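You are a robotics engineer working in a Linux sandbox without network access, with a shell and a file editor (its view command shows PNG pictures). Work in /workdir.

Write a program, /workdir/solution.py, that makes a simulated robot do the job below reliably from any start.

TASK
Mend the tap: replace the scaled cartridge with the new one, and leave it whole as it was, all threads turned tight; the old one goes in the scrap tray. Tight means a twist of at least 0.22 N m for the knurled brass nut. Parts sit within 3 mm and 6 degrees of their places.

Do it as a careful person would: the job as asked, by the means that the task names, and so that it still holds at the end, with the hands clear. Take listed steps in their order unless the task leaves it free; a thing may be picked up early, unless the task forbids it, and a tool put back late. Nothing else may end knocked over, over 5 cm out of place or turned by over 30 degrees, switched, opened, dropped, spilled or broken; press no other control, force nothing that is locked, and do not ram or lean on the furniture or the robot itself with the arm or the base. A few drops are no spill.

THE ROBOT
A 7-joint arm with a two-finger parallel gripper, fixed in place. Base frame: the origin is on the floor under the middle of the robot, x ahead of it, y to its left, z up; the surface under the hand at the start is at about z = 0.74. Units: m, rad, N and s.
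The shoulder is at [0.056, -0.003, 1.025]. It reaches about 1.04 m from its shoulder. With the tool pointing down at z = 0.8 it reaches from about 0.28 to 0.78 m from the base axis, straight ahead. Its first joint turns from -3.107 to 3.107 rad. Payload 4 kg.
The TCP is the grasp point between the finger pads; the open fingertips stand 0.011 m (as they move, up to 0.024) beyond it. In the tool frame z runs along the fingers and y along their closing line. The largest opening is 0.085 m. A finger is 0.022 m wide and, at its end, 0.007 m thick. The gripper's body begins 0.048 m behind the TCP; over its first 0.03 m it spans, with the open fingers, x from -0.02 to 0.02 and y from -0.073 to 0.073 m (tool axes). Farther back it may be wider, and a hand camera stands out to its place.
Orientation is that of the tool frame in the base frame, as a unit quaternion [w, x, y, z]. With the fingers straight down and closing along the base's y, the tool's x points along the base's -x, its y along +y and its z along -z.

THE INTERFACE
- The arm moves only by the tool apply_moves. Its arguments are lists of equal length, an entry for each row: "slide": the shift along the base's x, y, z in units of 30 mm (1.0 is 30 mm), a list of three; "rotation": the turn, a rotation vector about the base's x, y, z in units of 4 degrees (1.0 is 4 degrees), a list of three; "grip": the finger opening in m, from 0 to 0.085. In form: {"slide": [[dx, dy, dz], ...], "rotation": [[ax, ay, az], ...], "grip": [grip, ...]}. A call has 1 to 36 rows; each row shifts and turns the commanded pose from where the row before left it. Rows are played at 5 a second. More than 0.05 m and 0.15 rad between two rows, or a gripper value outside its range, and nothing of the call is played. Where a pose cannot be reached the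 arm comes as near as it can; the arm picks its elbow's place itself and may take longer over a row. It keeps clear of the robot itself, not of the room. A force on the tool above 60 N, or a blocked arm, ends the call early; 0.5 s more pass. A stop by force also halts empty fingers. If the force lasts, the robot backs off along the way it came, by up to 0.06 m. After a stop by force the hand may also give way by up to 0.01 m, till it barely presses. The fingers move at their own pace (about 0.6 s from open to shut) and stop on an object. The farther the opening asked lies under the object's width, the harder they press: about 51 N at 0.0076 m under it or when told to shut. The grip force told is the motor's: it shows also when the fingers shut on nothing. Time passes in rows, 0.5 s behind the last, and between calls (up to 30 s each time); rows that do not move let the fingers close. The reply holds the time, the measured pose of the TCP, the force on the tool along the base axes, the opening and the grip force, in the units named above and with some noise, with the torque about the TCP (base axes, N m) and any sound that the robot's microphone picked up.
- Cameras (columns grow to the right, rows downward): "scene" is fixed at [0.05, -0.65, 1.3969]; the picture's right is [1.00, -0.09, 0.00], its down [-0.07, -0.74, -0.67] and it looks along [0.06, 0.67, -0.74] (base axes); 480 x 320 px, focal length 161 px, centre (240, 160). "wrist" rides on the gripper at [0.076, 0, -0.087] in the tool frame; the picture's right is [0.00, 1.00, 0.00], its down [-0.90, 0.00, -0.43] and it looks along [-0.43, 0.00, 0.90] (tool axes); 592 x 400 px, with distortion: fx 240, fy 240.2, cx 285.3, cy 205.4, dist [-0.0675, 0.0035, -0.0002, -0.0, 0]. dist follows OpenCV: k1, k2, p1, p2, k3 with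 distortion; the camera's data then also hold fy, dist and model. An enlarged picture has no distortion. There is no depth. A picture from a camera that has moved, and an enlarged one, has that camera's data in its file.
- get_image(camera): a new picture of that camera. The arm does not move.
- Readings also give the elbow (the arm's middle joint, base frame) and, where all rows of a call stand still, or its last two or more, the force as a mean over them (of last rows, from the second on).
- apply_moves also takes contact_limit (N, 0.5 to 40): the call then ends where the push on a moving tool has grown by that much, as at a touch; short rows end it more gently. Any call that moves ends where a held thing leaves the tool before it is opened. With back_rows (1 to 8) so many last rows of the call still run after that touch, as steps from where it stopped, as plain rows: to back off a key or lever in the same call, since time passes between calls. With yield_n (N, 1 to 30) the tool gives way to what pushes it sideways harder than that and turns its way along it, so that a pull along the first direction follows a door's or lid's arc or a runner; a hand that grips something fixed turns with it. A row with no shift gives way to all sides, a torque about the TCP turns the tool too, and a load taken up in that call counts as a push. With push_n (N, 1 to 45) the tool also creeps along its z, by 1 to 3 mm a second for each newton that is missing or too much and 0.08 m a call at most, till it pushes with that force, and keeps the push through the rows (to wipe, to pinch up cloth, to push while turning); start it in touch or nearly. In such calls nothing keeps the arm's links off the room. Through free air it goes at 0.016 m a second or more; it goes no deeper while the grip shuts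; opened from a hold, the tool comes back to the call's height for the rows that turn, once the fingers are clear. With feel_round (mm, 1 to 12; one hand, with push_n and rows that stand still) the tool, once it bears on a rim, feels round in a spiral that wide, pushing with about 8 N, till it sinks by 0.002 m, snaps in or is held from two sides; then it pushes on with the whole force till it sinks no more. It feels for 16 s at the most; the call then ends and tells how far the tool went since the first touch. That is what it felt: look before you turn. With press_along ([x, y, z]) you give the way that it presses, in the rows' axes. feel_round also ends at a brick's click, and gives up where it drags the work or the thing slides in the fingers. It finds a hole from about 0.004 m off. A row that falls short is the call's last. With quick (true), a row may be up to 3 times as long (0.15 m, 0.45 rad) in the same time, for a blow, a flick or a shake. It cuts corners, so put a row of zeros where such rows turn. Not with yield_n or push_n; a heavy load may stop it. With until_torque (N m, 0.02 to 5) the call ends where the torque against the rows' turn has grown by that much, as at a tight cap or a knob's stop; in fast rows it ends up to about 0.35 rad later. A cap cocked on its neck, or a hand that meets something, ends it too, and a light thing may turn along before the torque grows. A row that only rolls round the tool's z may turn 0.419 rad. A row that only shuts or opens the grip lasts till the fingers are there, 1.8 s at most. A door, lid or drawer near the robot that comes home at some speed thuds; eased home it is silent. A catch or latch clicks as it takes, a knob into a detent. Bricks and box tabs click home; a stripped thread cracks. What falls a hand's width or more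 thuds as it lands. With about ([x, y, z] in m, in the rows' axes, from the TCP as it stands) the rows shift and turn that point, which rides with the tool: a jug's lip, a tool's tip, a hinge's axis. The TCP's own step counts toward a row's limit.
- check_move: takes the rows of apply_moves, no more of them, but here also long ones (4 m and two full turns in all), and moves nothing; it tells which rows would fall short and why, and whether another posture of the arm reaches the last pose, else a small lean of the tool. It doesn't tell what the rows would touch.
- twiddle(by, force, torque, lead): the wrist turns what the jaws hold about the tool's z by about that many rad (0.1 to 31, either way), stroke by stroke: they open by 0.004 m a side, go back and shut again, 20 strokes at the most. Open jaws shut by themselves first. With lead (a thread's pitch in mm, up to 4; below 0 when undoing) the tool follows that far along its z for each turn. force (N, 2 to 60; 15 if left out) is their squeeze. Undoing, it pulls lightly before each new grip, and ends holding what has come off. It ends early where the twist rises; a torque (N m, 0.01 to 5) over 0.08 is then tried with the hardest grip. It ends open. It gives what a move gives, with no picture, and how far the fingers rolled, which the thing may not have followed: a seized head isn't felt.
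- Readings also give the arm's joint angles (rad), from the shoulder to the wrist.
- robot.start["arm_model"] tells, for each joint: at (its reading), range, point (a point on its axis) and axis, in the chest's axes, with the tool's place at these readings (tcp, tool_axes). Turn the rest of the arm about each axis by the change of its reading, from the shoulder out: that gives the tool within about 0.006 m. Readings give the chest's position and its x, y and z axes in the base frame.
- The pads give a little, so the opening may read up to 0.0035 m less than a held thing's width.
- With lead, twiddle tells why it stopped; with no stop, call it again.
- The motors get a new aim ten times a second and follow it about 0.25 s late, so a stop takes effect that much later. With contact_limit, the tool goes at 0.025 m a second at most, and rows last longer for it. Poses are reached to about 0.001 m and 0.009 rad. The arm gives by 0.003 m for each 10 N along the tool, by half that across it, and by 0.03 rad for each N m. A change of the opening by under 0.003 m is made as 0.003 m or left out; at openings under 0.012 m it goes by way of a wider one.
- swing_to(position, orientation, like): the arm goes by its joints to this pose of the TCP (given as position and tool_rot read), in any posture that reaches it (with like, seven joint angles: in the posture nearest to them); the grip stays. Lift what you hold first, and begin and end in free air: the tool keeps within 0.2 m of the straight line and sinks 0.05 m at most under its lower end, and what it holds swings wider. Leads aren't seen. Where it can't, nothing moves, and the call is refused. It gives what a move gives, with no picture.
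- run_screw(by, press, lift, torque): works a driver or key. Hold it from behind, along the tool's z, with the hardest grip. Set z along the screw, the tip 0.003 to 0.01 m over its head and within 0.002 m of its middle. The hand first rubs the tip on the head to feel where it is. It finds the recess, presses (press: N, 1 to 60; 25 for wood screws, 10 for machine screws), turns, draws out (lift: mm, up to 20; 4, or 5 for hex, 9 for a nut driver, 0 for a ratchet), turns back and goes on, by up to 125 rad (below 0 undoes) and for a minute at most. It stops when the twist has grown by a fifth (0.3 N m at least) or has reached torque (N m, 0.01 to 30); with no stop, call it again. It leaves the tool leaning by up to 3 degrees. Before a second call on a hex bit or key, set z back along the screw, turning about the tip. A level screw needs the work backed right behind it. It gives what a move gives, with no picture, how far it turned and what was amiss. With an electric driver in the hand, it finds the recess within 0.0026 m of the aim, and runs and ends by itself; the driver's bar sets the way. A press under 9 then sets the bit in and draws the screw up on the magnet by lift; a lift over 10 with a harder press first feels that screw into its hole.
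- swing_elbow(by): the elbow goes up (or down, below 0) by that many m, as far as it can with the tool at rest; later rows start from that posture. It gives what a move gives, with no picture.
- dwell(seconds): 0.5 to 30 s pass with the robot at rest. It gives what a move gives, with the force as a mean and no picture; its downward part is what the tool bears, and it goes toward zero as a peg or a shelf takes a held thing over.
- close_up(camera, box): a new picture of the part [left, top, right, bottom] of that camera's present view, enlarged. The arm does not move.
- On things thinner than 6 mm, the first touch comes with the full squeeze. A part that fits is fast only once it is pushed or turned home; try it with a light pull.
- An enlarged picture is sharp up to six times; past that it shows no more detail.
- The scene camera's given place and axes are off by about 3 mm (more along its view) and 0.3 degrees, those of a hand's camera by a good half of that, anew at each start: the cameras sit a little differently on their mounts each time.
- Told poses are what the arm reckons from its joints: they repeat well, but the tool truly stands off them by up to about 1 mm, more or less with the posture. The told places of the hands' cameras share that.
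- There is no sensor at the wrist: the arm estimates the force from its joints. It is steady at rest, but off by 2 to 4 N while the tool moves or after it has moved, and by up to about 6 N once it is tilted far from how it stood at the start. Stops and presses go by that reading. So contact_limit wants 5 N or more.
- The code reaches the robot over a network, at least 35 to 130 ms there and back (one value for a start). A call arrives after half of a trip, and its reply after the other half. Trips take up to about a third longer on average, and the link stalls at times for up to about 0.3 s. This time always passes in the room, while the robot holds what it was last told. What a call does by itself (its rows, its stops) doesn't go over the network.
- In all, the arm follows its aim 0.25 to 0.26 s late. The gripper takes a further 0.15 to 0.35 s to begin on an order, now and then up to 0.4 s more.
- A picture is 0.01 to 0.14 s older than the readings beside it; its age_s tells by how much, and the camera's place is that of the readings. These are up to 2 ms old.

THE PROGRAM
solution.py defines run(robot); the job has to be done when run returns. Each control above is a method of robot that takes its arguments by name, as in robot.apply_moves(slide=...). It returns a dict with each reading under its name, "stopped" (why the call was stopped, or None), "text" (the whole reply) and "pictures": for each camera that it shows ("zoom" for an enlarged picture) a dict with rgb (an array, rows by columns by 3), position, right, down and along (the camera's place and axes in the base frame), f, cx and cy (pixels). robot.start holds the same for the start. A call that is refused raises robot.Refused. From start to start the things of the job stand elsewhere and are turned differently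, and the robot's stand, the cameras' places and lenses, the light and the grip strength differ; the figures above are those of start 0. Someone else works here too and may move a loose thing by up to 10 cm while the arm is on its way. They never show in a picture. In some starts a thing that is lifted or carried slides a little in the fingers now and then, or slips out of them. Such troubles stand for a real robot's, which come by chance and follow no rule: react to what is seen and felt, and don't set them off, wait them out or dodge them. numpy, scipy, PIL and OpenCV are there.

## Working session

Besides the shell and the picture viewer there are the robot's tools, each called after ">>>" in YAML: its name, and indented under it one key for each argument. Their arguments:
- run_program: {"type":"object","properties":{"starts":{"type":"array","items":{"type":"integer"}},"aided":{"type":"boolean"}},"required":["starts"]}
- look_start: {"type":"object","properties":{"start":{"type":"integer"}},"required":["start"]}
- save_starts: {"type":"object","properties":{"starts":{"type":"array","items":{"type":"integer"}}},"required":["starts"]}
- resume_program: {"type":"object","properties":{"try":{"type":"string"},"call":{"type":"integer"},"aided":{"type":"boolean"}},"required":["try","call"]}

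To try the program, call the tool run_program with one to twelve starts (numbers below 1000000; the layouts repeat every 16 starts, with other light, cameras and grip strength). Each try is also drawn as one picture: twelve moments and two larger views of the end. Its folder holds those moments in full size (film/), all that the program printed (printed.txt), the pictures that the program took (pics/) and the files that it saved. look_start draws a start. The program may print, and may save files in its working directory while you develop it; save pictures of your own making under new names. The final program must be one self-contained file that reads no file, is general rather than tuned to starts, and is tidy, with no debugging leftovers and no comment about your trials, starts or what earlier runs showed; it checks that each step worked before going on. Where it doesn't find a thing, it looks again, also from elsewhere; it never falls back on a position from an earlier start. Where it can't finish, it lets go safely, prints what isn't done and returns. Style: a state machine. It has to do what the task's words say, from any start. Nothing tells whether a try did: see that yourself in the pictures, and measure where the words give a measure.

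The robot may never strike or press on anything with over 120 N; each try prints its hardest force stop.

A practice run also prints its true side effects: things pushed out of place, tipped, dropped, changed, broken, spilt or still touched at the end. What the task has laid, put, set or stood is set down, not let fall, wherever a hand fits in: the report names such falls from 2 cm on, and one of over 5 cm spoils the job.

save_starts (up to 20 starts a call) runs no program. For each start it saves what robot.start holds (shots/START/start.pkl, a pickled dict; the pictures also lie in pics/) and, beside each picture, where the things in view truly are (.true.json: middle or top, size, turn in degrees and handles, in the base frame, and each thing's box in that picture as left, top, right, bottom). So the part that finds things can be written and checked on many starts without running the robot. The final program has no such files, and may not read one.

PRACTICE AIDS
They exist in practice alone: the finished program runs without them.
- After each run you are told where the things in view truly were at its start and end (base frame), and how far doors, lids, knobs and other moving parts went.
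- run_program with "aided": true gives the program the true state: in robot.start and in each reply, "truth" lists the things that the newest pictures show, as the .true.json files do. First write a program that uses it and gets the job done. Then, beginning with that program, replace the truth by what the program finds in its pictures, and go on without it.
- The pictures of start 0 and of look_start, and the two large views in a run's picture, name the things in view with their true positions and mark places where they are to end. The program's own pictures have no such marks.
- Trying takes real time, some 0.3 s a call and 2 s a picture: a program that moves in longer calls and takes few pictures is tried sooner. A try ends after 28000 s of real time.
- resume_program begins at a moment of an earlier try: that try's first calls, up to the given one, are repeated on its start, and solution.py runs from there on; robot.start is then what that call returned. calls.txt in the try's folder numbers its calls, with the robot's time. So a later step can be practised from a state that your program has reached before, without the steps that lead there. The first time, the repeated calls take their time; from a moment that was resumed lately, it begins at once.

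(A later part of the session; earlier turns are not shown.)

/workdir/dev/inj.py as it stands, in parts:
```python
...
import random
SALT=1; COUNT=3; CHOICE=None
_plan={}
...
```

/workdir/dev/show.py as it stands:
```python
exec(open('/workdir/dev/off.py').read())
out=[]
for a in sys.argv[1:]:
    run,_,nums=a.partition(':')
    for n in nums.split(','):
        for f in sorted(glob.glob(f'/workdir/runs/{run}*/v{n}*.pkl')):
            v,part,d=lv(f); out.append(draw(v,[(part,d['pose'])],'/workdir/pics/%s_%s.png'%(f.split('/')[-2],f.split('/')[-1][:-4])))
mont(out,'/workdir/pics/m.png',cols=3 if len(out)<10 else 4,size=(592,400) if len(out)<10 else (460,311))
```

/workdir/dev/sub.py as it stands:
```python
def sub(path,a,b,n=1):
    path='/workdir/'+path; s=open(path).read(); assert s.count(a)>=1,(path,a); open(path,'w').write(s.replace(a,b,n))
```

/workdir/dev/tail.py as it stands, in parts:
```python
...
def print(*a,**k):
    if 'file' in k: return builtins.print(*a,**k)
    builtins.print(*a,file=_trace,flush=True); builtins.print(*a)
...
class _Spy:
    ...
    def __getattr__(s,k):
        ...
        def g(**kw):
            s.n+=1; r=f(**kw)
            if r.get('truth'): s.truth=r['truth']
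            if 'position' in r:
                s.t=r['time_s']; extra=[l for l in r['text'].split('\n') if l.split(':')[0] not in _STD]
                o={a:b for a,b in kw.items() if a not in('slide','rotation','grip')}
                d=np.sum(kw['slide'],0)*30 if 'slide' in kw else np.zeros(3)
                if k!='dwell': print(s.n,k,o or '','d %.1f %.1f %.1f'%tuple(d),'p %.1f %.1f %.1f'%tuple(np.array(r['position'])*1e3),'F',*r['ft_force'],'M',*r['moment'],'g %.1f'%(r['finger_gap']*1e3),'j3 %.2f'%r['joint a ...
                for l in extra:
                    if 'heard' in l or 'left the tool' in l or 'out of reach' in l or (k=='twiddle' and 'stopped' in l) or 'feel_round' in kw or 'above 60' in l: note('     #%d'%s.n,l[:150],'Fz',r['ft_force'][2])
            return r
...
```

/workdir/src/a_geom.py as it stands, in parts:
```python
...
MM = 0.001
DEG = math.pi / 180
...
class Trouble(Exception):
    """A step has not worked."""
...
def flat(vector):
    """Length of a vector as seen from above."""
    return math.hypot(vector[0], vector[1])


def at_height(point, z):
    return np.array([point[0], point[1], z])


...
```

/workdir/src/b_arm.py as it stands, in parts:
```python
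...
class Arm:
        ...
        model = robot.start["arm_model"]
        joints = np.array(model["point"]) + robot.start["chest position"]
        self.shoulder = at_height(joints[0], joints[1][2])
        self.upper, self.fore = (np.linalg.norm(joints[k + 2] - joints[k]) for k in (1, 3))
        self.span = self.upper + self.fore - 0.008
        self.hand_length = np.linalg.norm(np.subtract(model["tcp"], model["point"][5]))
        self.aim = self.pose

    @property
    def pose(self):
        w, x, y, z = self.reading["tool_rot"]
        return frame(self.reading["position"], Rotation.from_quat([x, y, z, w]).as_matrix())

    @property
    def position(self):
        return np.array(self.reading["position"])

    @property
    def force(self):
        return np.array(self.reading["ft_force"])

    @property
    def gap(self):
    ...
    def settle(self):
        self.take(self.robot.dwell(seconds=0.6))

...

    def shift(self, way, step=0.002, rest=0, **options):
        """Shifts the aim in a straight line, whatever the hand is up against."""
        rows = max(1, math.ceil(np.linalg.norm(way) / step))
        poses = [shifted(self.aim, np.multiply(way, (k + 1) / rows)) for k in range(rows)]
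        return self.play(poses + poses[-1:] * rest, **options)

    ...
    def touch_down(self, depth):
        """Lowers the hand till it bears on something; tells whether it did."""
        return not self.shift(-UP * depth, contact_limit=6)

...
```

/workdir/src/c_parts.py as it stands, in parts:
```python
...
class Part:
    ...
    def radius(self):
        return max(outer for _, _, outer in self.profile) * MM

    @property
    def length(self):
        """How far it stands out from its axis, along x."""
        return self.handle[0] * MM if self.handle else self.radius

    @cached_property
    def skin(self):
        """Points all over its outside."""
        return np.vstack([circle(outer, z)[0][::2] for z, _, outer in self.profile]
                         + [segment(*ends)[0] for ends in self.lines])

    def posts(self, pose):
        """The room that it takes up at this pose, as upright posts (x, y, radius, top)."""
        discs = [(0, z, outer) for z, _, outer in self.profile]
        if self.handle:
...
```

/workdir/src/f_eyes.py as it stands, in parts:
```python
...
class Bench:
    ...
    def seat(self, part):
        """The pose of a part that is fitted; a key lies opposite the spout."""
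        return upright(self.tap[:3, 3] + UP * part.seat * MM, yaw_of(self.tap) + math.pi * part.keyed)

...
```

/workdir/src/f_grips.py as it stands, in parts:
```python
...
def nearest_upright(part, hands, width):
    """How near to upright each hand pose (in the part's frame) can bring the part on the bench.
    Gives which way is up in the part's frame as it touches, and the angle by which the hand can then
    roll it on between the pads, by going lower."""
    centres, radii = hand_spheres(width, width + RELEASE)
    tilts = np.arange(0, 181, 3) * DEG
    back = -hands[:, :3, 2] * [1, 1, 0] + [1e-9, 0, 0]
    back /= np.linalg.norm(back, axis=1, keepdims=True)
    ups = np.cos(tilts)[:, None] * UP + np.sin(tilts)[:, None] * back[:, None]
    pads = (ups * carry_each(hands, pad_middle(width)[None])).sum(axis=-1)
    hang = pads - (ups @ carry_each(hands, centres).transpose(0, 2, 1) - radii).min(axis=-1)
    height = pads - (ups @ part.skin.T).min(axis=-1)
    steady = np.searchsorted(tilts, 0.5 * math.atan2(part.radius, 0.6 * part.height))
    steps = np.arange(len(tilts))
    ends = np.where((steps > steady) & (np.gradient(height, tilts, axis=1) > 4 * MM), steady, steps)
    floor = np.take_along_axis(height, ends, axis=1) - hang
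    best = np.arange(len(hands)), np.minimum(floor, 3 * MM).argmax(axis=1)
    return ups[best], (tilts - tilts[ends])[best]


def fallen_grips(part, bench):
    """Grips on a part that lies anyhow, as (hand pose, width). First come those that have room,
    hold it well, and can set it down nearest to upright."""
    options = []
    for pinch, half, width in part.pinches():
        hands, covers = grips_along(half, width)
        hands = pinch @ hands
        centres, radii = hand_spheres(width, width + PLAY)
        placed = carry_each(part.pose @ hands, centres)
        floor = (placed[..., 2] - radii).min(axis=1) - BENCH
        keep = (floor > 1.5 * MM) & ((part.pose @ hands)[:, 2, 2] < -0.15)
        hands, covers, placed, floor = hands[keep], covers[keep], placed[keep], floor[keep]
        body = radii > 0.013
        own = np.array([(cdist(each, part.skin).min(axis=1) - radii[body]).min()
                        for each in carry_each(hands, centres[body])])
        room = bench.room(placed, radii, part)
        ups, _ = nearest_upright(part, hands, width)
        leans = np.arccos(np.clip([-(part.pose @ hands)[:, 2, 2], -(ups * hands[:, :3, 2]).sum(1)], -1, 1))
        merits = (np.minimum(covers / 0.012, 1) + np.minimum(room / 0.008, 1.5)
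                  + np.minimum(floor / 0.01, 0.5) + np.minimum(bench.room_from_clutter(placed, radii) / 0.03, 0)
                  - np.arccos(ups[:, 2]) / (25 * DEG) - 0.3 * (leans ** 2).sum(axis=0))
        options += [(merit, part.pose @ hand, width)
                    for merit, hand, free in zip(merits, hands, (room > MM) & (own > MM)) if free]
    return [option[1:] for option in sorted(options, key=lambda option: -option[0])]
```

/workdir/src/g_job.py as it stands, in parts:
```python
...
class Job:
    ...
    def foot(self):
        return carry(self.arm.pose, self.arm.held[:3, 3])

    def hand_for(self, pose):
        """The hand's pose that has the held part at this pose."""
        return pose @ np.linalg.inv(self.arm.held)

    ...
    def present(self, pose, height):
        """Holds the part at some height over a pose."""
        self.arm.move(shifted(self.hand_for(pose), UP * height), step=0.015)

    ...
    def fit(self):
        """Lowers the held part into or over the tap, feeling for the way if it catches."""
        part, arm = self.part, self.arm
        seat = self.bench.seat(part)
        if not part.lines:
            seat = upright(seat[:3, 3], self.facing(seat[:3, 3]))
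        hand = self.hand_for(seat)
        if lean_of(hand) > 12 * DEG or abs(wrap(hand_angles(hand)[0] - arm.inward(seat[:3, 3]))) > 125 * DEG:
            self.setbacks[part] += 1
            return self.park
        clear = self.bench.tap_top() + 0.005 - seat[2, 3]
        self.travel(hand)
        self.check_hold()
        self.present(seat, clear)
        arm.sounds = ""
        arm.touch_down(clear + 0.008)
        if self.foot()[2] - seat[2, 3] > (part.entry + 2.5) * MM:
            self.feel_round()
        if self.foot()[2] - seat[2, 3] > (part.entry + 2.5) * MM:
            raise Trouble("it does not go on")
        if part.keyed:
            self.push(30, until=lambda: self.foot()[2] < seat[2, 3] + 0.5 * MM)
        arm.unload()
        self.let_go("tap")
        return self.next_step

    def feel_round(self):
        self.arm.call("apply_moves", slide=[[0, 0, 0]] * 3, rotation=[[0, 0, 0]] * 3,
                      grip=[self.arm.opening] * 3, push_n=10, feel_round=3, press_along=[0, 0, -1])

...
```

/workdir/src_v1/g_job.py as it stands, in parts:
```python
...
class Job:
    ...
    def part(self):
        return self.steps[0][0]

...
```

```bash
cd /workdir && python3 - <<'E'
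import sys; sys.path.insert(0,'dev')
from sub import sub
sub('src/f_grips.py','''    steady = np.searchsorted(tilts, 0.5 * math.atan2(part.radius, 0.6 * part.height))
    steps = np.arange(len(tilts))
    ends = np.where((steps > steady) & (np.gradient(height, tilts, axis=1) > 4 * MM), steady, steps)
''','''    steps, steady = np.arange(len(tilts)), np.searchsorted(tilts, part.steady)
    rolls = np.logical_and.accumulate((np.gradient(height, tilts, axis=1) > 5 * MM) | (steps <= steady), axis=1)
    ends = np.where(rolls, np.minimum(steps, steady), steps)
''')
sub('src/f_grips.py','''        ups, _ = nearest_upright(part, hands, width)
''','''        ups, rolls = nearest_upright(part, hands, width)
        tilts = np.arccos(ups[:, 2])
''')
sub('src/f_grips.py','''                  - np.arccos(ups[:, 2]) / (25 * DEG) - 0.3 * (leans ** 2).sum(axis=0))''',
'''                  - 3 * (tilts - rolls > part.steady + 4 * DEG) - tilts / (35 * DEG)
                  - 0.3 * (leans ** 2).sum(axis=0))''')
sub('src/c_parts.py','''    @cached_property
    def skin''','''    @property
    def steady(self):
        """A tilt from which it is sure to fall back onto its foot."""
        return 0.5 * math.atan2(self.radius, 0.6 * self.height)

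    @cached_property
    def skin''')
sub('src/b_arm.py','''    def shift(self, way''','''    def trim(self, hand):
        """Sets the aim off a pose by as much as the hand falls short of it."""
        for _ in range(3):
            self.settle()
            short = hand[:3, 3] - self.position
            if flat(short) < 0.35 * MM:
                return
            self.shift(at_height(short, 0))

    def shift(self, way''')
sub('src/g_job.py','''        self.present(seat, clear)
        arm.sounds = ""
        arm.touch_down(clear + 0.008)
        if self.foot()[2] - seat[2, 3] > (part.entry + 2.5) * MM:
            self.feel_round()
        if self.foot()[2] - seat[2, 3] > (part.entry + 2.5) * MM:
            raise Trouble("it does not go on")
''','''        self.present(seat, clear)
        arm.trim(self.hand_for(seat))
        arm.sounds = ""
        arm.touch_down(clear + 0.008)
        for feels in itertools.count():
            if self.foot()[2] - seat[2, 3] < (part.entry + 2.5) * MM:
                break
            if feels == 2:
                raise Trouble("it does not go on")
            self.feel_round()
''')
sub('dev/tail.py',"""if k!='dwell': print(""","""print(""")
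sub('dev/inj.py','SALT=1; COUNT=3; CHOICE=None',"SALT=2; COUNT=3; CHOICE=[('dome','bench'),('lever','bench'),('old cartridge','tray'),('dome','tap'),('nut','bench')]")
E
python3 dev/t12.py; dev/build.sh dev/tail.py dev/inj.py
```

```text
023_start2/ t115 r0.51 211 k 164 w 22 twist -88 lean 66 roll 25 -> tilt 54 roll 21 lean 36 pinch [ 0.  6. 11.] room 48 clut -10 floor 4.6 0.9s
030_start0/lever_ t173 r0.48 1905 k 104 w 47 twist 8 lean -27 roll -0 -> tilt 87 roll 54 lean 73 pinch [0. 0. 5.] room 43 clut 138 floor 4.9 1.0s
030_start0/limit_ t1 r0.61 68 k 0 w 28 twist 40 lean -11 roll -0 -> tilt 6 roll 0 lean 4 pinch [ 0. -0. 12.] room 2 clut 131 floor 17.7 1.5s
030_start0/old_ t83 r0.64 884 k 60 w 35 twist -1 lean -3 roll 0 -> tilt 12 roll 0 lean 68 pinch [ 0. -0. 13.] room 21 clut 79 floor 7.7 1.1s
030_start2/dome_ t180 r0.69 6490 k 0 w 54 twist 114 lean -55 roll 0 -> tilt 54 roll 27 lean 71 pinch [-0. -0. 10.] room 26 clut 22 floor 6.0 1.7s
030_start2/nut_ t1 r0.48 1012 k 0 w 49 twist -2 lean -1 roll 0 -> tilt 0 roll 0 lean 0 pinch [-0.  0. 13.] room 157 clut 166 floor 3.6 1.1s
030_start3/dome_ t180 r0.44 2188 k 0 w 54 twist -86 lean -55 roll -0 -> tilt 54 roll 27 lean 71 pinch [ 0. -0. 10.] room 22 clut 84 floor 5.6 1.8s
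030_start3/lever_ t174 r0.52 986 k 0 w 47 twist -78 lean -35 roll 4 -> tilt 81 roll 48 lean 69 pinch [0. 0. 3.] room 11 clut 56 floor 5.3 1.0s
030_start5/dome_ t180 r0.69 3212 k 617 w 54 twist 139 lean -5 roll 0 -> tilt 99 roll 0 lean 76 pinch [-0.  0.  3.] room 12 clut 41 floor 25.1 1.6s
030_start5/nut_ t179 r0.54 2218 k 2 w 49 twist -58 lean 51 roll 0 -> tilt 78 roll 0 lean 52 pinch [-0. -0.  1.] room 116 clut 2 floor 2.7 1.2s
030_start5/old_ t91 r0.65 391 k 10 w 35 twist -0 lean 4 roll -0 -> tilt 18 roll 6 lean 77 pinch [ 0. -0. 30.] room 23 clut 3 floor 7.4 1.1s
030_start8/dome_ t180 r0.49 3616 k 4 w 54 twist 141 lean -55 roll -0 -> tilt 54 roll 27 lean 71 pinch [-0.  0. 11.] room 34 clut 162 floor 5.2 1.6s
030_start8/lever_ t174 r0.55 955 k 0 w 47 twist 154 lean -49 roll -1 -> tilt 57 roll 24 lean 68 pinch [0. 0. 5.] room 13 clut 208 floor 3.2 0.9s
1924 solution.py
```

```bash
cd /workdir && python3 - <<'E'
import sys; sys.path.insert(0,'dev')
from sub import sub
sub('src/c_parts.py','''        return 0.5 * math.atan2(self.radius, 0.6 * self.height)
''','''        tipping = math.atan2(self.radius, 0.6 * self.height)
        return max(tipping / 2, tipping - 22 * DEG)
''')
E
python3 dev/t12.py; dev/build.sh dev/tail.py dev/inj.py
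```

```text
023_start2/ t115 r0.51 211 k 163 w 22 twist -88 lean 66 roll 25 -> tilt 45 roll 6 lean 45 pinch [ 0.  6. 11.] room 48 clut -10 floor 4.6 0.7s
030_start0/lever_ t173 r0.48 1905 k 99 w 47 twist 67 lean -43 roll -6 -> tilt 69 roll 30 lean 71 pinch [0. 0. 3.] room 46 clut 18 floor 3.0 0.9s
030_start0/limit_ t1 r0.61 68 k 0 w 28 twist 40 lean -11 roll -0 -> tilt 6 roll 0 lean 4 pinch [ 0. -0. 12.] room 2 clut 131 floor 17.7 1.5s
030_start0/old_ t83 r0.64 884 k 60 w 35 twist -1 lean -3 roll 0 -> tilt 12 roll 0 lean 68 pinch [ 0. -0. 13.] room 21 clut 79 floor 7.7 1.1s
030_start2/dome_ t180 r0.69 6490 k 0 w 54 twist 114 lean -55 roll 0 -> tilt 54 roll 24 lean 71 pinch [ 0. -0.  8.] room 27 clut 24 floor 8.6 1.6s
030_start2/nut_ t1 r0.48 1012 k 0 w 49 twist -2 lean -1 roll 0 -> tilt 0 roll 0 lean 0 pinch [-0.  0. 13.] room 157 clut 166 floor 3.6 1.1s
030_start3/dome_ t180 r0.44 2188 k 0 w 54 twist -86 lean -55 roll -0 -> tilt 54 roll 24 lean 71 pinch [ 0. -0.  8.] room 22 clut 84 floor 8.2 1.6s
030_start3/lever_ t174 r0.52 986 k 0 w 47 twist -78 lean -35 roll 4 -> tilt 78 roll 39 lean 72 pinch [0. 0. 3.] room 11 clut 56 floor 5.3 0.8s
030_start5/dome_ t180 r0.69 3212 k 653 w 54 twist 139 lean -5 roll 0 -> tilt 99 roll 0 lean 76 pinch [-0.  0.  3.] room 12 clut 41 floor 25.1 1.6s
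030_start5/nut_ t179 r0.54 2218 k 0 w 49 twist 122 lean -51 roll -0 -> tilt 60 roll 15 lean 70 pinch [-0. -0.  1.] room 116 clut 2 floor 2.7 1.2s
030_start5/old_ t91 r0.65 391 k 10 w 35 twist -0 lean 4 roll -0 -> tilt 18 roll 6 lean 77 pinch [ 0. -0. 30.] room 23 clut 3 floor 7.4 1.1s
030_start8/dome_ t180 r0.49 3616 k 8 w 54 twist 141 lean -55 roll -0 -> tilt 54 roll 24 lean 71 pinch [-0. -0.  8.] room 34 clut 162 floor 7.9 1.7s
030_start8/lever_ t174 r0.55 955 k 0 w 47 twist 154 lean -49 roll -1 -> tilt 57 roll 18 lean 68 pinch [0. 0. 3.] room 13 clut 208 floor 5.3 0.8s
1925 solution.py
```

>>> run_program:
  starts: [5,3,8,0]
  aided: true

```text
start 5: the program ran to its end; ended at 999 s after 470 calls; force stops 0; side effects: wt nut on the floor; picture: runs/033_start5/film.png
truly, at the start (base frame, m): new cartridge middle [0.646, -0.32, 0.779], turned -77.0 degrees; chrome dome middle [0.453, -0.452, 0.848], turned -135.0 degrees; tap lever middle [0.429, -0.429, 0.886], turned -135.0 degrees; scrap tray top [0.264, -0.582, 0.744], turned -135.0 degrees
truly, at the end (base frame, m): new cartridge middle [0.646, -0.32, 0.779], turned -77.0 degrees; red limit ring middle [0.269, -0.414, 0.745], turned -149.0 degrees; chrome dome middle [0.591, -0.174, 0.759], turned -110.0 degrees; tap lever middle [0.512, -0.268, 0.757], turned -121.0 degrees; scaled cartridge middle [0.454, -0.454, 0.847], turned -135.0 degrees; scrap tray top [0.264, -0.582, 0.744], turned -135.0 degrees
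truly, parts that move: plumbing tool box lid turns from 0 (shut) to 105 (open) degrees: -0 at the start, -0 to -0 on the way, -0 at the end
PLAN {('old cartridge', 'tray'): 21, ('dome', 'bench'): 5, ('nut', 'bench'): 6}
    v03_fallen_new near [ 641. -322.  765.] (644.8 -320.7 739.8) y0.0 t0.7 0.52 T(646 -320 740) y13 t0
INJECT ('dome', 'bench') [ 449. -447.  924.]
dome, lift_off: injected slip
dome, recover: it found no way there; nothing moved
    v07_fallen_dome near [ 453. -453.  871.] (453.2 -453.5 829.5) y135.3 t1.5 0.52 T(453 -452 829) y-231 t0
INJECT ('nut', 'bench') [ 432. -404.  924.]
nut, park: injected slip
    v16_fallen_nut near [ 455. -392.  767.] (450.8 -385.0 763.5) y134.6 t91.9 0.50 
nut, take_fallen: the hand cannot get at it
    v19_fallen_nut near [ 451. -385.  765.] (449.8 -385.7 766.9) y132.6 t90.6 0.42 
    v37_fallen_nut near [ 454. -453.  815.] (453.4 -452.2 832.6) y135.3 t4.9 0.41 
nut, locate: it is not to be seen
nut, unscrew: the fingers have not got it
nut, locate: it is not to be seen
Not done: nut to the bench, old cartridge to the tray, new cartridge to the tap, nut to the tap, limit ring to the tap, dome to the tap, lever to the tap
END 999s 470 calls; steps left 7

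start 3: the program ran to its end; ended at 1079 s after 513 calls; force stops 0; side effects: wt worn was dropped, not set down; picture: runs/033_start3/film.png
truly, at the start (base frame, m): new cartridge middle [0.554, -0.393, 0.779], turned -83.0 degrees; chrome dome middle [0.382, -0.452, 0.848], turned -135.0 degrees; tap lever middle [0.358, -0.429, 0.886], turned -135.0 degrees; scrap tray top [0.193, -0.582, 0.744], turned -135.0 degrees
truly, at the end (base frame, m): new cartridge middle [0.383, -0.454, 0.847], turned -135.0 degrees; red limit ring middle [0.382, -0.452, 0.863], turned -135.0 degrees; knurled brass nut middle [0.382, -0.452, 0.841], turned 40.0 degrees; chrome dome middle [0.382, -0.452, 0.848], turned -136.0 degrees; tap lever middle [0.358, -0.429, 0.886], turned -135.0 degrees; scaled cartridge middle [0.192, -0.584, 0.783], turned -166.0 degrees; scrap tray top [0.193, -0.582, 0.744], turned -135.0 degrees; scrap tray middle [0.193, -0.582, 0.755], turned -135.0 degrees
truly, parts that move: plumbing tool box lid turns from 0 (shut) to 105 (open) degrees: -0 at the start, -0 to -0 on the way, -0 at the end
PLAN {('old cartridge', 'tray'): 15, ('dome', 'tap'): 6, ('lever', 'bench'): 4}
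    v03_fallen_new near [ 548. -396.  765.] (552.5 -393.7 739.8) y0.0 t0.3 0.70 T(554 -393 740) y7 t0
INJECT ('lever', 'bench') [ 443. -364.  924.]
lever, park: injected slip
    v13_fallen_lever near [ 616. -147.  765.] (632.9 -120.3 739.7) y121.2 t1.2 0.46 T(615 -92 740) y-240 t0
    v16_fallen_lever near [ 633. -121.  751.] (636.8 -118.2 746.2) y116.1 t21.6 0.42 T(615 -92 740) y-240 t0
    v40_fallen_lever near [621. -88. 765.] (633.0 -120.2 742.7) y119.7 t5.2 0.46 T(615 -92 740) y-240 t0
    v43_fallen_lever near [ 632. -121.  754.] (631.2 -120.9 740.9) y119.8 t0.9 0.47 T(615 -92 740) y-240 t0
INJECT ('old cartridge', 'tray') [ 191. -572.  892.]
old cartridge, scrap: injected slip
    v51_fallen_old near [ 193. -584.  765.] (191.2 -583.2 742.7) y-0.0 t0.2 0.62 T(192 -584 744) y-76 t0
INJECT ('dome', 'tap') [ 612. -238.  821.]
dome, fit: injected slip
    v66_fallen_dome near [ 612. -240.  765.] (611.0 -233.3 739.3) y0.0 t0.3 0.74 T(611 -233 740) y-193 t0
feel lever [-0.0004, 0.0006, 0.0003]
END 1079s 513 calls; steps left 0

start 8: the program ran to its end; ended at 1210 s after 579 calls; force stops 0; side effects: wt worn was dropped, not set down; picture: runs/033_start8/film.png
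truly, at the start (base frame, m): new cartridge middle [0.591, -0.34, 0.779], turned -17.0 degrees; chrome dome middle [0.453, -0.523, 0.848], turned -135.0 degrees; tap lever middle [0.429, -0.5, 0.886], turned -135.0 degrees; scrap tray top [0.264, -0.653, 0.744], turned -135.0 degrees
truly, at the end (base frame, m): new cartridge middle [0.454, -0.525, 0.847], turned -135.0 degrees; red limit ring middle [0.453, -0.523, 0.863], turned -134.0 degrees; knurled brass nut middle [0.453, -0.523, 0.841], turned 25.0 degrees; chrome dome middle [0.453, -0.523, 0.848], turned 137.0 degrees; tap lever middle [0.429, -0.5, 0.886], turned -134.0 degrees; scaled cartridge middle [0.325, -0.646, 0.769], turned -132.0 degrees; scrap tray top [0.266, -0.653, 0.744], turned -135.0 degrees; scrap tray middle [0.266, -0.653, 0.755], turned -135.0 degrees
PLAN {('old cartridge', 'tray'): 17, ('nut', 'bench'): 20, ('dome', 'tap'): 11}
    v03_fallen_new near [ 588. -343.  765.] (590.5 -340.6 740.0) y-0.0 t0.0 0.75 T(591 -340 740) y73 t0
INJECT ('nut', 'bench') [ 525. -259.  855.]
nut, park: injected slip
    v10_fallen_nut near [ 525. -258.  765.] (543.1 -263.3 740.6) y-166.3 t0.8 0.75 T(543 -264 740) y-33 t0
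INJECT ('old cartridge', 'tray') [ 260. -643.  892.]
old cartridge, scrap: injected slip
    v17_fallen_old near [ 314. -651.  765.] (288.1 -653.3 760.3) y17.7 t77.3 0.54 T(325 -645 741) y-44 t77
INJECT ('dome', 'tap') [ 270. -497.  868.]
dome, fit: injected slip
    v37_fallen_dome near [ 310. -559.  765.] (297.7 -537.8 773.4) y69.1 t110.1 0.40 T(290 -555 728) y72 t110
    v49_fallen_dome near [ 452. -523.  815.] (457.5 -520.5 809.7) y102.8 t6.8 0.46 T(290 -555 728) y72 t110
dome, take_fallen: the hand cannot get at it
    v58_fallen_dome near [ 310. -559.  765.] (297.6 -537.4 771.9) y69.1 t110.2 0.48 T(290 -555 728) y72 t110
    grasp True w 54.0 gap 53.4 twist -52 lean -31 roll -13 pinch [-1.  1. 14.]
    set down #442 (156.3 -546.4 745.6) y-140.6 t12.0 r 0.55 twist -45 lean 68 roll -0
    release T(159 -549 738) y25 t12
    v63_fallen_dome near [ 160. -545.  765.] (157.7 -550.1 739.0) y0.0 t0.6 0.56 T(158 -550 740) y22 t0
dome, pick: it is no longer where it was
    v68_fallen_dome near [ 158. -550.  765.] (203.4 -528.2 740.2) y76.6 t5.3 0.49 T(204 -525 740) y22 t0
    v71_fallen_dome near [ 204. -526.  759.] (203.9 -525.2 739.8) y0.0 t0.9 0.57 T(204 -525 740) y22 t0
END 1210s 579 calls; steps left 0

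start 0: the program ran to its end; ended at 1492 s after 712 calls; force stops 0; side effects: none; picture: runs/033_start0/film.png
truly, at the start (base frame, m): new cartridge middle [0.323, -0.442, 0.779], turned 59.0 degrees; chrome dome middle [0.453, -0.452, 0.848], turned -135.0 degrees; tap lever middle [0.429, -0.429, 0.886], turned -135.0 degrees; scrap tray top [0.264, -0.582, 0.744], turned -135.0 degrees
truly, at the end (base frame, m): new cartridge middle [0.454, -0.454, 0.847], turned -135.0 degrees; red limit ring middle [0.453, -0.452, 0.863], turned -135.0 degrees; knurled brass nut middle [0.453, -0.452, 0.841], turned -122.0 degrees; chrome dome middle [0.453, -0.452, 0.848], turned -92.0 degrees; tap lever middle [0.429, -0.429, 0.886], turned -134.0 degrees; scaled cartridge middle [0.265, -0.582, 0.783], turned -161.0 degrees; scrap tray top [0.264, -0.582, 0.744], turned -135.0 degrees; scrap tray middle [0.264, -0.582, 0.755], turned -135.0 degrees
truly, parts that move: plumbing tool box lid turns from 0 (shut) to 105 (open) degrees: -0 at the start, -0 to -0 on the way, -0 at the end
0 gap 53.9 twist 31 lean -37 roll 27 pinch [-0.  1. -6.]
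    set down #127 (380.2 -284.7 766.1) y23.9 t75.0 r 0.43 twist 0 lean 0 roll -0
    release T(427 -320 740) y58 t180
    v24_fallen_dome near [ 412. -309.  766.] (426.5 -320.7 778.2) y180.0 t179.7 0.80 T(427 -320 740) y58 t180
    grasp True w 54.0 gap 53.7 twist 130 lean -55 roll -0 pinch [ 1. -1.  7.]
    set down #169 (220.2 -412.7 762.6) y66.3 t57.0 r 0.44 twist 45 lean 68 roll -0
    release T(225 -414 733) y-3 t53
    v32_fallen_dome near [ 268. -442.  767.] (277.1 -442.9 778.5) y69.3 t179.8 0.80 T(225 -414 733) y-3 t53
    grasp True w 54.0 gap 53.7 twist -136 lean -55 roll -0 pinch [-1.  2.  8.]
    set down #210 (460.2 -156.7 762.6) y-171.6 t57.0 r 0.43 twist -60 lean 68 roll 0
    release T(467 -209 726) y71 t132
    v40_fallen_dome near [ 464. -201.  783.] (465.3 -195.1 779.1) y93.1 t132.1 0.61 T(467 -209 726) y71 t132
dome, take_fallen: the hand has met something
    v43_fallen_dome near [ 465. -195.  765.] (465.2 -195.0 778.2) y93.1 t132.0 0.57 T(467 -209 726) y71 t132
    grasp True w 54.0 gap 53.9 twist 111 lean 53 roll 11 pinch [1. 0. 9.]
    set down #272 (124.2 -492.7 753.5) y5.2 t30.0 r 0.50 twist -75 lean -50 roll 0
    release T(132 -489 737) y-144 t30
    v48_fallen_dome near [ 124. -492.  765.] (100.4 -500.5 738.9) y-0.0 t0.2 0.62 T(101 -500 740) y-161 t0
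    v51_fallen_dome near [ 100. -500.  758.] (100.6 -499.7 739.2) y-154.3 t0.6 0.67 T(101 -500 740) y-161 t0
INJECT ('nut', 'bench') [ 453. -453.  887.]
nut, lift_off: injected slip
    v57_fallen_nut near [ 453. -453.  871.] (452.2 -453.2 844.8) y27.7 t18.0 0.82 T(455 -452 835) y-144 t18
    grasp True w 49.0 gap 48.8 twist 61 lean 2 roll 1 pinch [ 1. -0. 20.]
    set down #363 (620.2 -348.7 740.0) y-17.0 t0.0 r 0.66 twist 0 lean 20 roll -0
    release T(624 -351 740) y-186 t1
    v62_fallen_nut near [ 623. -351.  765.] (623.2 -351.8 740.1) y75.8 t0.4 0.81 T(624 -351 740) y-186 t0
INJECT ('dome', 'tap') [ 336. -469.  924.]
dome, fit: injected slip
    v83_fallen_dome near [ 299. -391.  765.] (308.0 -398.4 778.2) y-13.8 t179.7 0.82 T(309 -398 740) y-50 t180
    grasp True w 54.0 gap 53.7 twist -104 lean -55 roll -0 pinch [-1. -1.  7.]
    set down #606 (76.2 -604.7 761.8) y-73.9 t54.0 r 0.60 twist -30 lean 71 roll 0
    release T(72 -607 736) y-239 t46
    v88_fallen_dome near [  80. -595.  765.] (87.4 -574.0 739.4) y-138.7 t3.4 0.59 T(86 -574 740) y-219 t0
feel lever [-0.0009, 0.0, -0.0002]
END 1492s 712 calls; steps left 0
```

```bash
cd /workdir; cut -c1-140 runs/033_start0/printed.txt | head -20; awk '$1>=169 && $1<=182 || $1>=210 && $1<=222 || $1>=606 && $1<=620' runs/033_start0/log.txt | cut -c1-170; python3 dev/show.py 033_start0:17,18,25,26,33,34,84,85
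```

```text
PLAN {('dome', 'bench'): 7, ('dome', 'tap'): 25, ('nut', 'bench'): 15}
    v03_fallen_new near [ 328. -443.  765.] (324.4 -443.3 740.4) y-0.0 t0.3 0.77 T(323 -442 740) y149 t0
INJECT ('dome', 'bench') [ 472. -397.  924.]
dome, park: injected slip
    v07_fallen_dome near [ 490. -376.  765.] (450.8 -385.7 773.6) y134.9 t85.7 0.42 T(479 -206 732) y-188 t110
    v13_fallen_dome near [ 490. -177.  765.] (459.9 -204.8 771.5) y179.8 t109.9 0.48 T(479 -206 732) y-188 t110
    v16_fallen_dome near [ 478. -207.  765.] (459.9 -204.9 771.2) y170.9 t110.1 0.46 T(479 -206 732) y-188 t110
    grasp True w 54.0 gap 53.9 twist 31 lean -37 roll 27 pinch [-0.  1. -6.]
    set down #127 (380.2 -284.7 766.1) y23.9 t75.0 r 0.43 twist 0 lean 0 roll -0
    release T(427 -320 740) y58 t180
    v24_fallen_dome near [ 412. -309.  766.] (426.5 -320.7 778.2) y180.0 t179.7 0.80 T(427 -320 740) y58 t180
    grasp True w 54.0 gap 53.7 twist 130 lean -55 roll -0 pinch [ 1. -1.  7.]
    set down #169 (220.2 -412.7 762.6) y66.3 t57.0 r 0.44 twist 45 lean 68 roll -0
    release T(225 -414 733) y-3 t53
    v32_fallen_dome near [ 268. -442.  767.] (277.1 -442.9 778.5) y69.3 t179.8 0.80 T(225 -414 733) y-3 t53
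    grasp True w 54.0 gap 53.7 twist -136 lean -55 roll -0 pinch [-1.  2.  8.]
    set down #210 (460.2 -156.7 762.6) y-171.6 t57.0 r 0.43 twist -60 lean 68 roll 0
    release T(467 -209 726) y71 t132
    v40_fallen_dome near [ 464. -201.  783.] (465.3 -195.1 779.1) y93.1 t132.1 0.61 T(467 -209 726) y71 t132
dome, take_fallen: the hand has met something
170 apply_moves  d -209.8 -99.1 0.0 p 216.0 -410.7 991.7 F 1.8 0.0 -1.1 M -0.19 0.04 -0.05 g 53.7 j3 -0.14
171 apply_moves  d 0.0 0.0 -184.9 p 216.3 -410.4 806.9 F 4.8 -0.5 -1.0 M -0.32 0.23 -0.15 g 53.7 j3 -1.11
172 apply_moves  d 0.0 0.0 -15.0 p 216.1 -410.2 791.7 F 1.7 0.6 -1.8 M -0.28 -0.1 -0.18 g 53.7 j3 -1.08
173 apply_moves {'contact_limit': 6} d 0.0 0.0 -20.0 p 215.7 -410.3 772.3 F 2.6 -0.2 -3.7 M -0.34 -0.24 -0.11 g 53.7 j3 -1.05
174 apply_moves  d 0.0 0.0 0.0 p 215.7 -410.4 772.1 F 2.6 -0.1 -3.5 M -0.35 -0.23 -0.11 g 53.7 j3 -1.05
175 apply_moves  d -9.9 4.3 -6.5 p 207.8 -405.5 769.5 F 5.6 -1.6 7.2 M -0.15 -0.16 0.06 g 53.7 j3 -1.03
176 apply_moves  d 1.0 0.3 5.9 p 206.7 -405.6 770.6 F 3.0 -1.2 0.2 M -0.1 0.08 0.03 g 53.7 j3 -1.03
178 apply_moves  d 0.0 0.0 0.0 p 206.3 -405.8 771.1 F 2.7 -1.2 0.5 M -0.04 0.14 0.03 g 63.6 j3 -1.03
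179 apply_moves  d -84.9 37.3 37.5 p 121.7 -369.0 809.0 F 3.0 -0.8 -2.2 M -0.15 -0.18 -0.12 g 63.6 j3 -0.94
180 apply_moves  d 0.0 0.0 183.0 p 122.1 -368.4 991.7 F 1.4 -1.1 -1.2 M -0.27 -0.27 -0.14 g 63.6 j3 -1.23
181 swing_to {'position': [0.14310263594948286, -0.49316243258378306, 1.01], 'orientation': [np.float64(0.0), np.float64(0.7635460928781463), np.float64(-0.64575333065383
182 apply_moves  d 0.0 0.0 0.0 p 142.7 -493.2 1009.9 F 0.7 -0.7 0.8 M -0.04 0.05 -0.27 g 80.7 j3 0.05
211 apply_moves  d 192.8 285.9 0.0 p 464.0 -156.7 990.2 F 2.0 -0.1 -1.7 M -0.39 0.07 -0.3 g 53.7 j3 0.07
212 apply_moves  d -3.1 3.1 -0.2 p 461.1 -153.5 990.8 F 2.9 -1.6 -1.2 M -0.28 0.13 -0.48 g 53.7 j3 0.07
213 apply_moves  d 0.0 0.0 -185.7 p 461.0 -154.1 804.9 F 3.7 -1.8 -2.3 M -0.51 0.32 -0.35 g 53.7 j3 0.09
214 apply_moves  d 0.0 0.0 -15.0 p 461.0 -153.2 789.7 F 1.3 -0.5 -2.1 M -0.52 0.11 -0.23 g 53.7 j3 0.17
215 apply_moves {'contact_limit': 6} d 0.0 0.0 -20.0 p 461.4 -153.5 770.2 F 1.2 0.8 -0.4 M -0.44 0.05 -0.27 g 53.7 j3 0.26
216 apply_moves  d 0.0 0.0 0.0 p 461.5 -153.4 770.0 F 1.5 0.2 0.8 M -0.16 0.08 -0.27 g 52.4 j3 0.26
217 apply_moves  d -1.6 10.5 -5.8 p 460.2 -143.6 764.1 F 2.7 -1.7 -0.1 M -0.19 0.2 -0.38 g 52.4 j3 0.25
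218 apply_moves  d 0.8 -0.5 0.7 p 461.0 -143.8 765.6 F 2.5 -0.4 0.8 M -0.17 0.21 -0.41 g 52.4 j3 0.25
220 apply_moves  d 0.0 0.0 0.0 p 461.1 -143.8 765.6 F 2.6 -0.3 0.8 M -0.17 0.22 -0.41 g 64.5 j3 0.25
221 apply_moves  d -13.7 91.9 36.9 p 447.2 -51.9 802.6 F 4.7 -1.6 -2.8 M -0.52 0.21 -0.62 g 64.5 j3 0.15
222 apply_moves  d 0.0 0.0 189.0 p 447.3 -51.8 991.2 F 0.5 -1.6 -2.4 M -0.38 0.09 -0.16 g 64.5 j3 0.16
607 apply_moves  d -221.0 -198.1 0.0 p 78.1 -598.1 991.6 F 2.1 -2.7 -0.8 M -0.12 0.14 -0.46 g 53.7 j3 1.42
608 apply_moves  d 0.0 0.0 -184.4 p 78.4 -597.6 806.6 F 3.1 -2.5 -0.6 M -0.23 0.21 -0.55 g 53.7 j3 1.23
609 apply_moves  d 0.0 0.0 -15.0 p 78.2 -597.5 791.8 F -0.6 -2.4 -2.0 M -0.35 0.18 -0.12 g 53.7 j3 1.21
610 apply_moves {'contact_limit': 6} d 0.0 0.0 -20.0 p 77.8 -597.6 772.0 F 0.8 -1.6 2.0 M 0.07 -0.08 -0.27 g 53.7 j3 1.19
611 apply_moves  d 0.0 0.0 0.0 p 78.1 -597.7 771.9 F 1.1 -1.8 1.6 M 0.09 -0.11 -0.26 g 53.7 j3 1.19
612 apply_moves  d 4.8 8.8 -6.6 p 81.7 -590.3 769.8 F -0.1 -2.4 5.9 M -0.29 0.33 -0.43 g 53.7 j3 1.19
613 apply_moves  d -0.9 0.1 5.8 p 82.1 -589.2 771.6 F 1.5 -0.1 -1.5 M -0.32 0.35 -0.33 g 53.7 j3 1.19
615 apply_moves  d 0.0 0.0 0.0 p 82.3 -589.3 771.9 F 1.7 -0.1 -1.4 M -0.32 0.36 -0.35 g 64.0 j3 1.19
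616 apply_moves  d 45.1 83.0 32.8 p 128.0 -505.6 804.5 F 1.9 -2.5 0.1 M -0.05 0.11 -0.57 g 64.0 j3 1.17
617 apply_moves  d 0.0 0.0 187.4 p 128.3 -505.4 992.5 F 1.3 -0.7 -1.3 M -0.21 0.16 -0.53 g 64.0 j3 1.49
618 apply_moves  d -1.5 -1.9 -2.5 p 126.6 -508.3 989.5 F 2.4 -3.3 0.8 M 0.15 -0.01 -0.75 g 64.0 j3 1.49
619 swing_to {'position': [0.12497394390638975, -0.49587350816883163, 1.01], 'orientation': [np.float64(0.0), np.float64(0.7515809629749743), np.float64(-0.65964085386944
620 apply_moves  d 0.0 0.0 0.0 p 125.0 -496.0 1009.9 F -1.3 -1.3 1.9 M 0.01 -0.22 -0.2 g 80.1 j3 0.08
```

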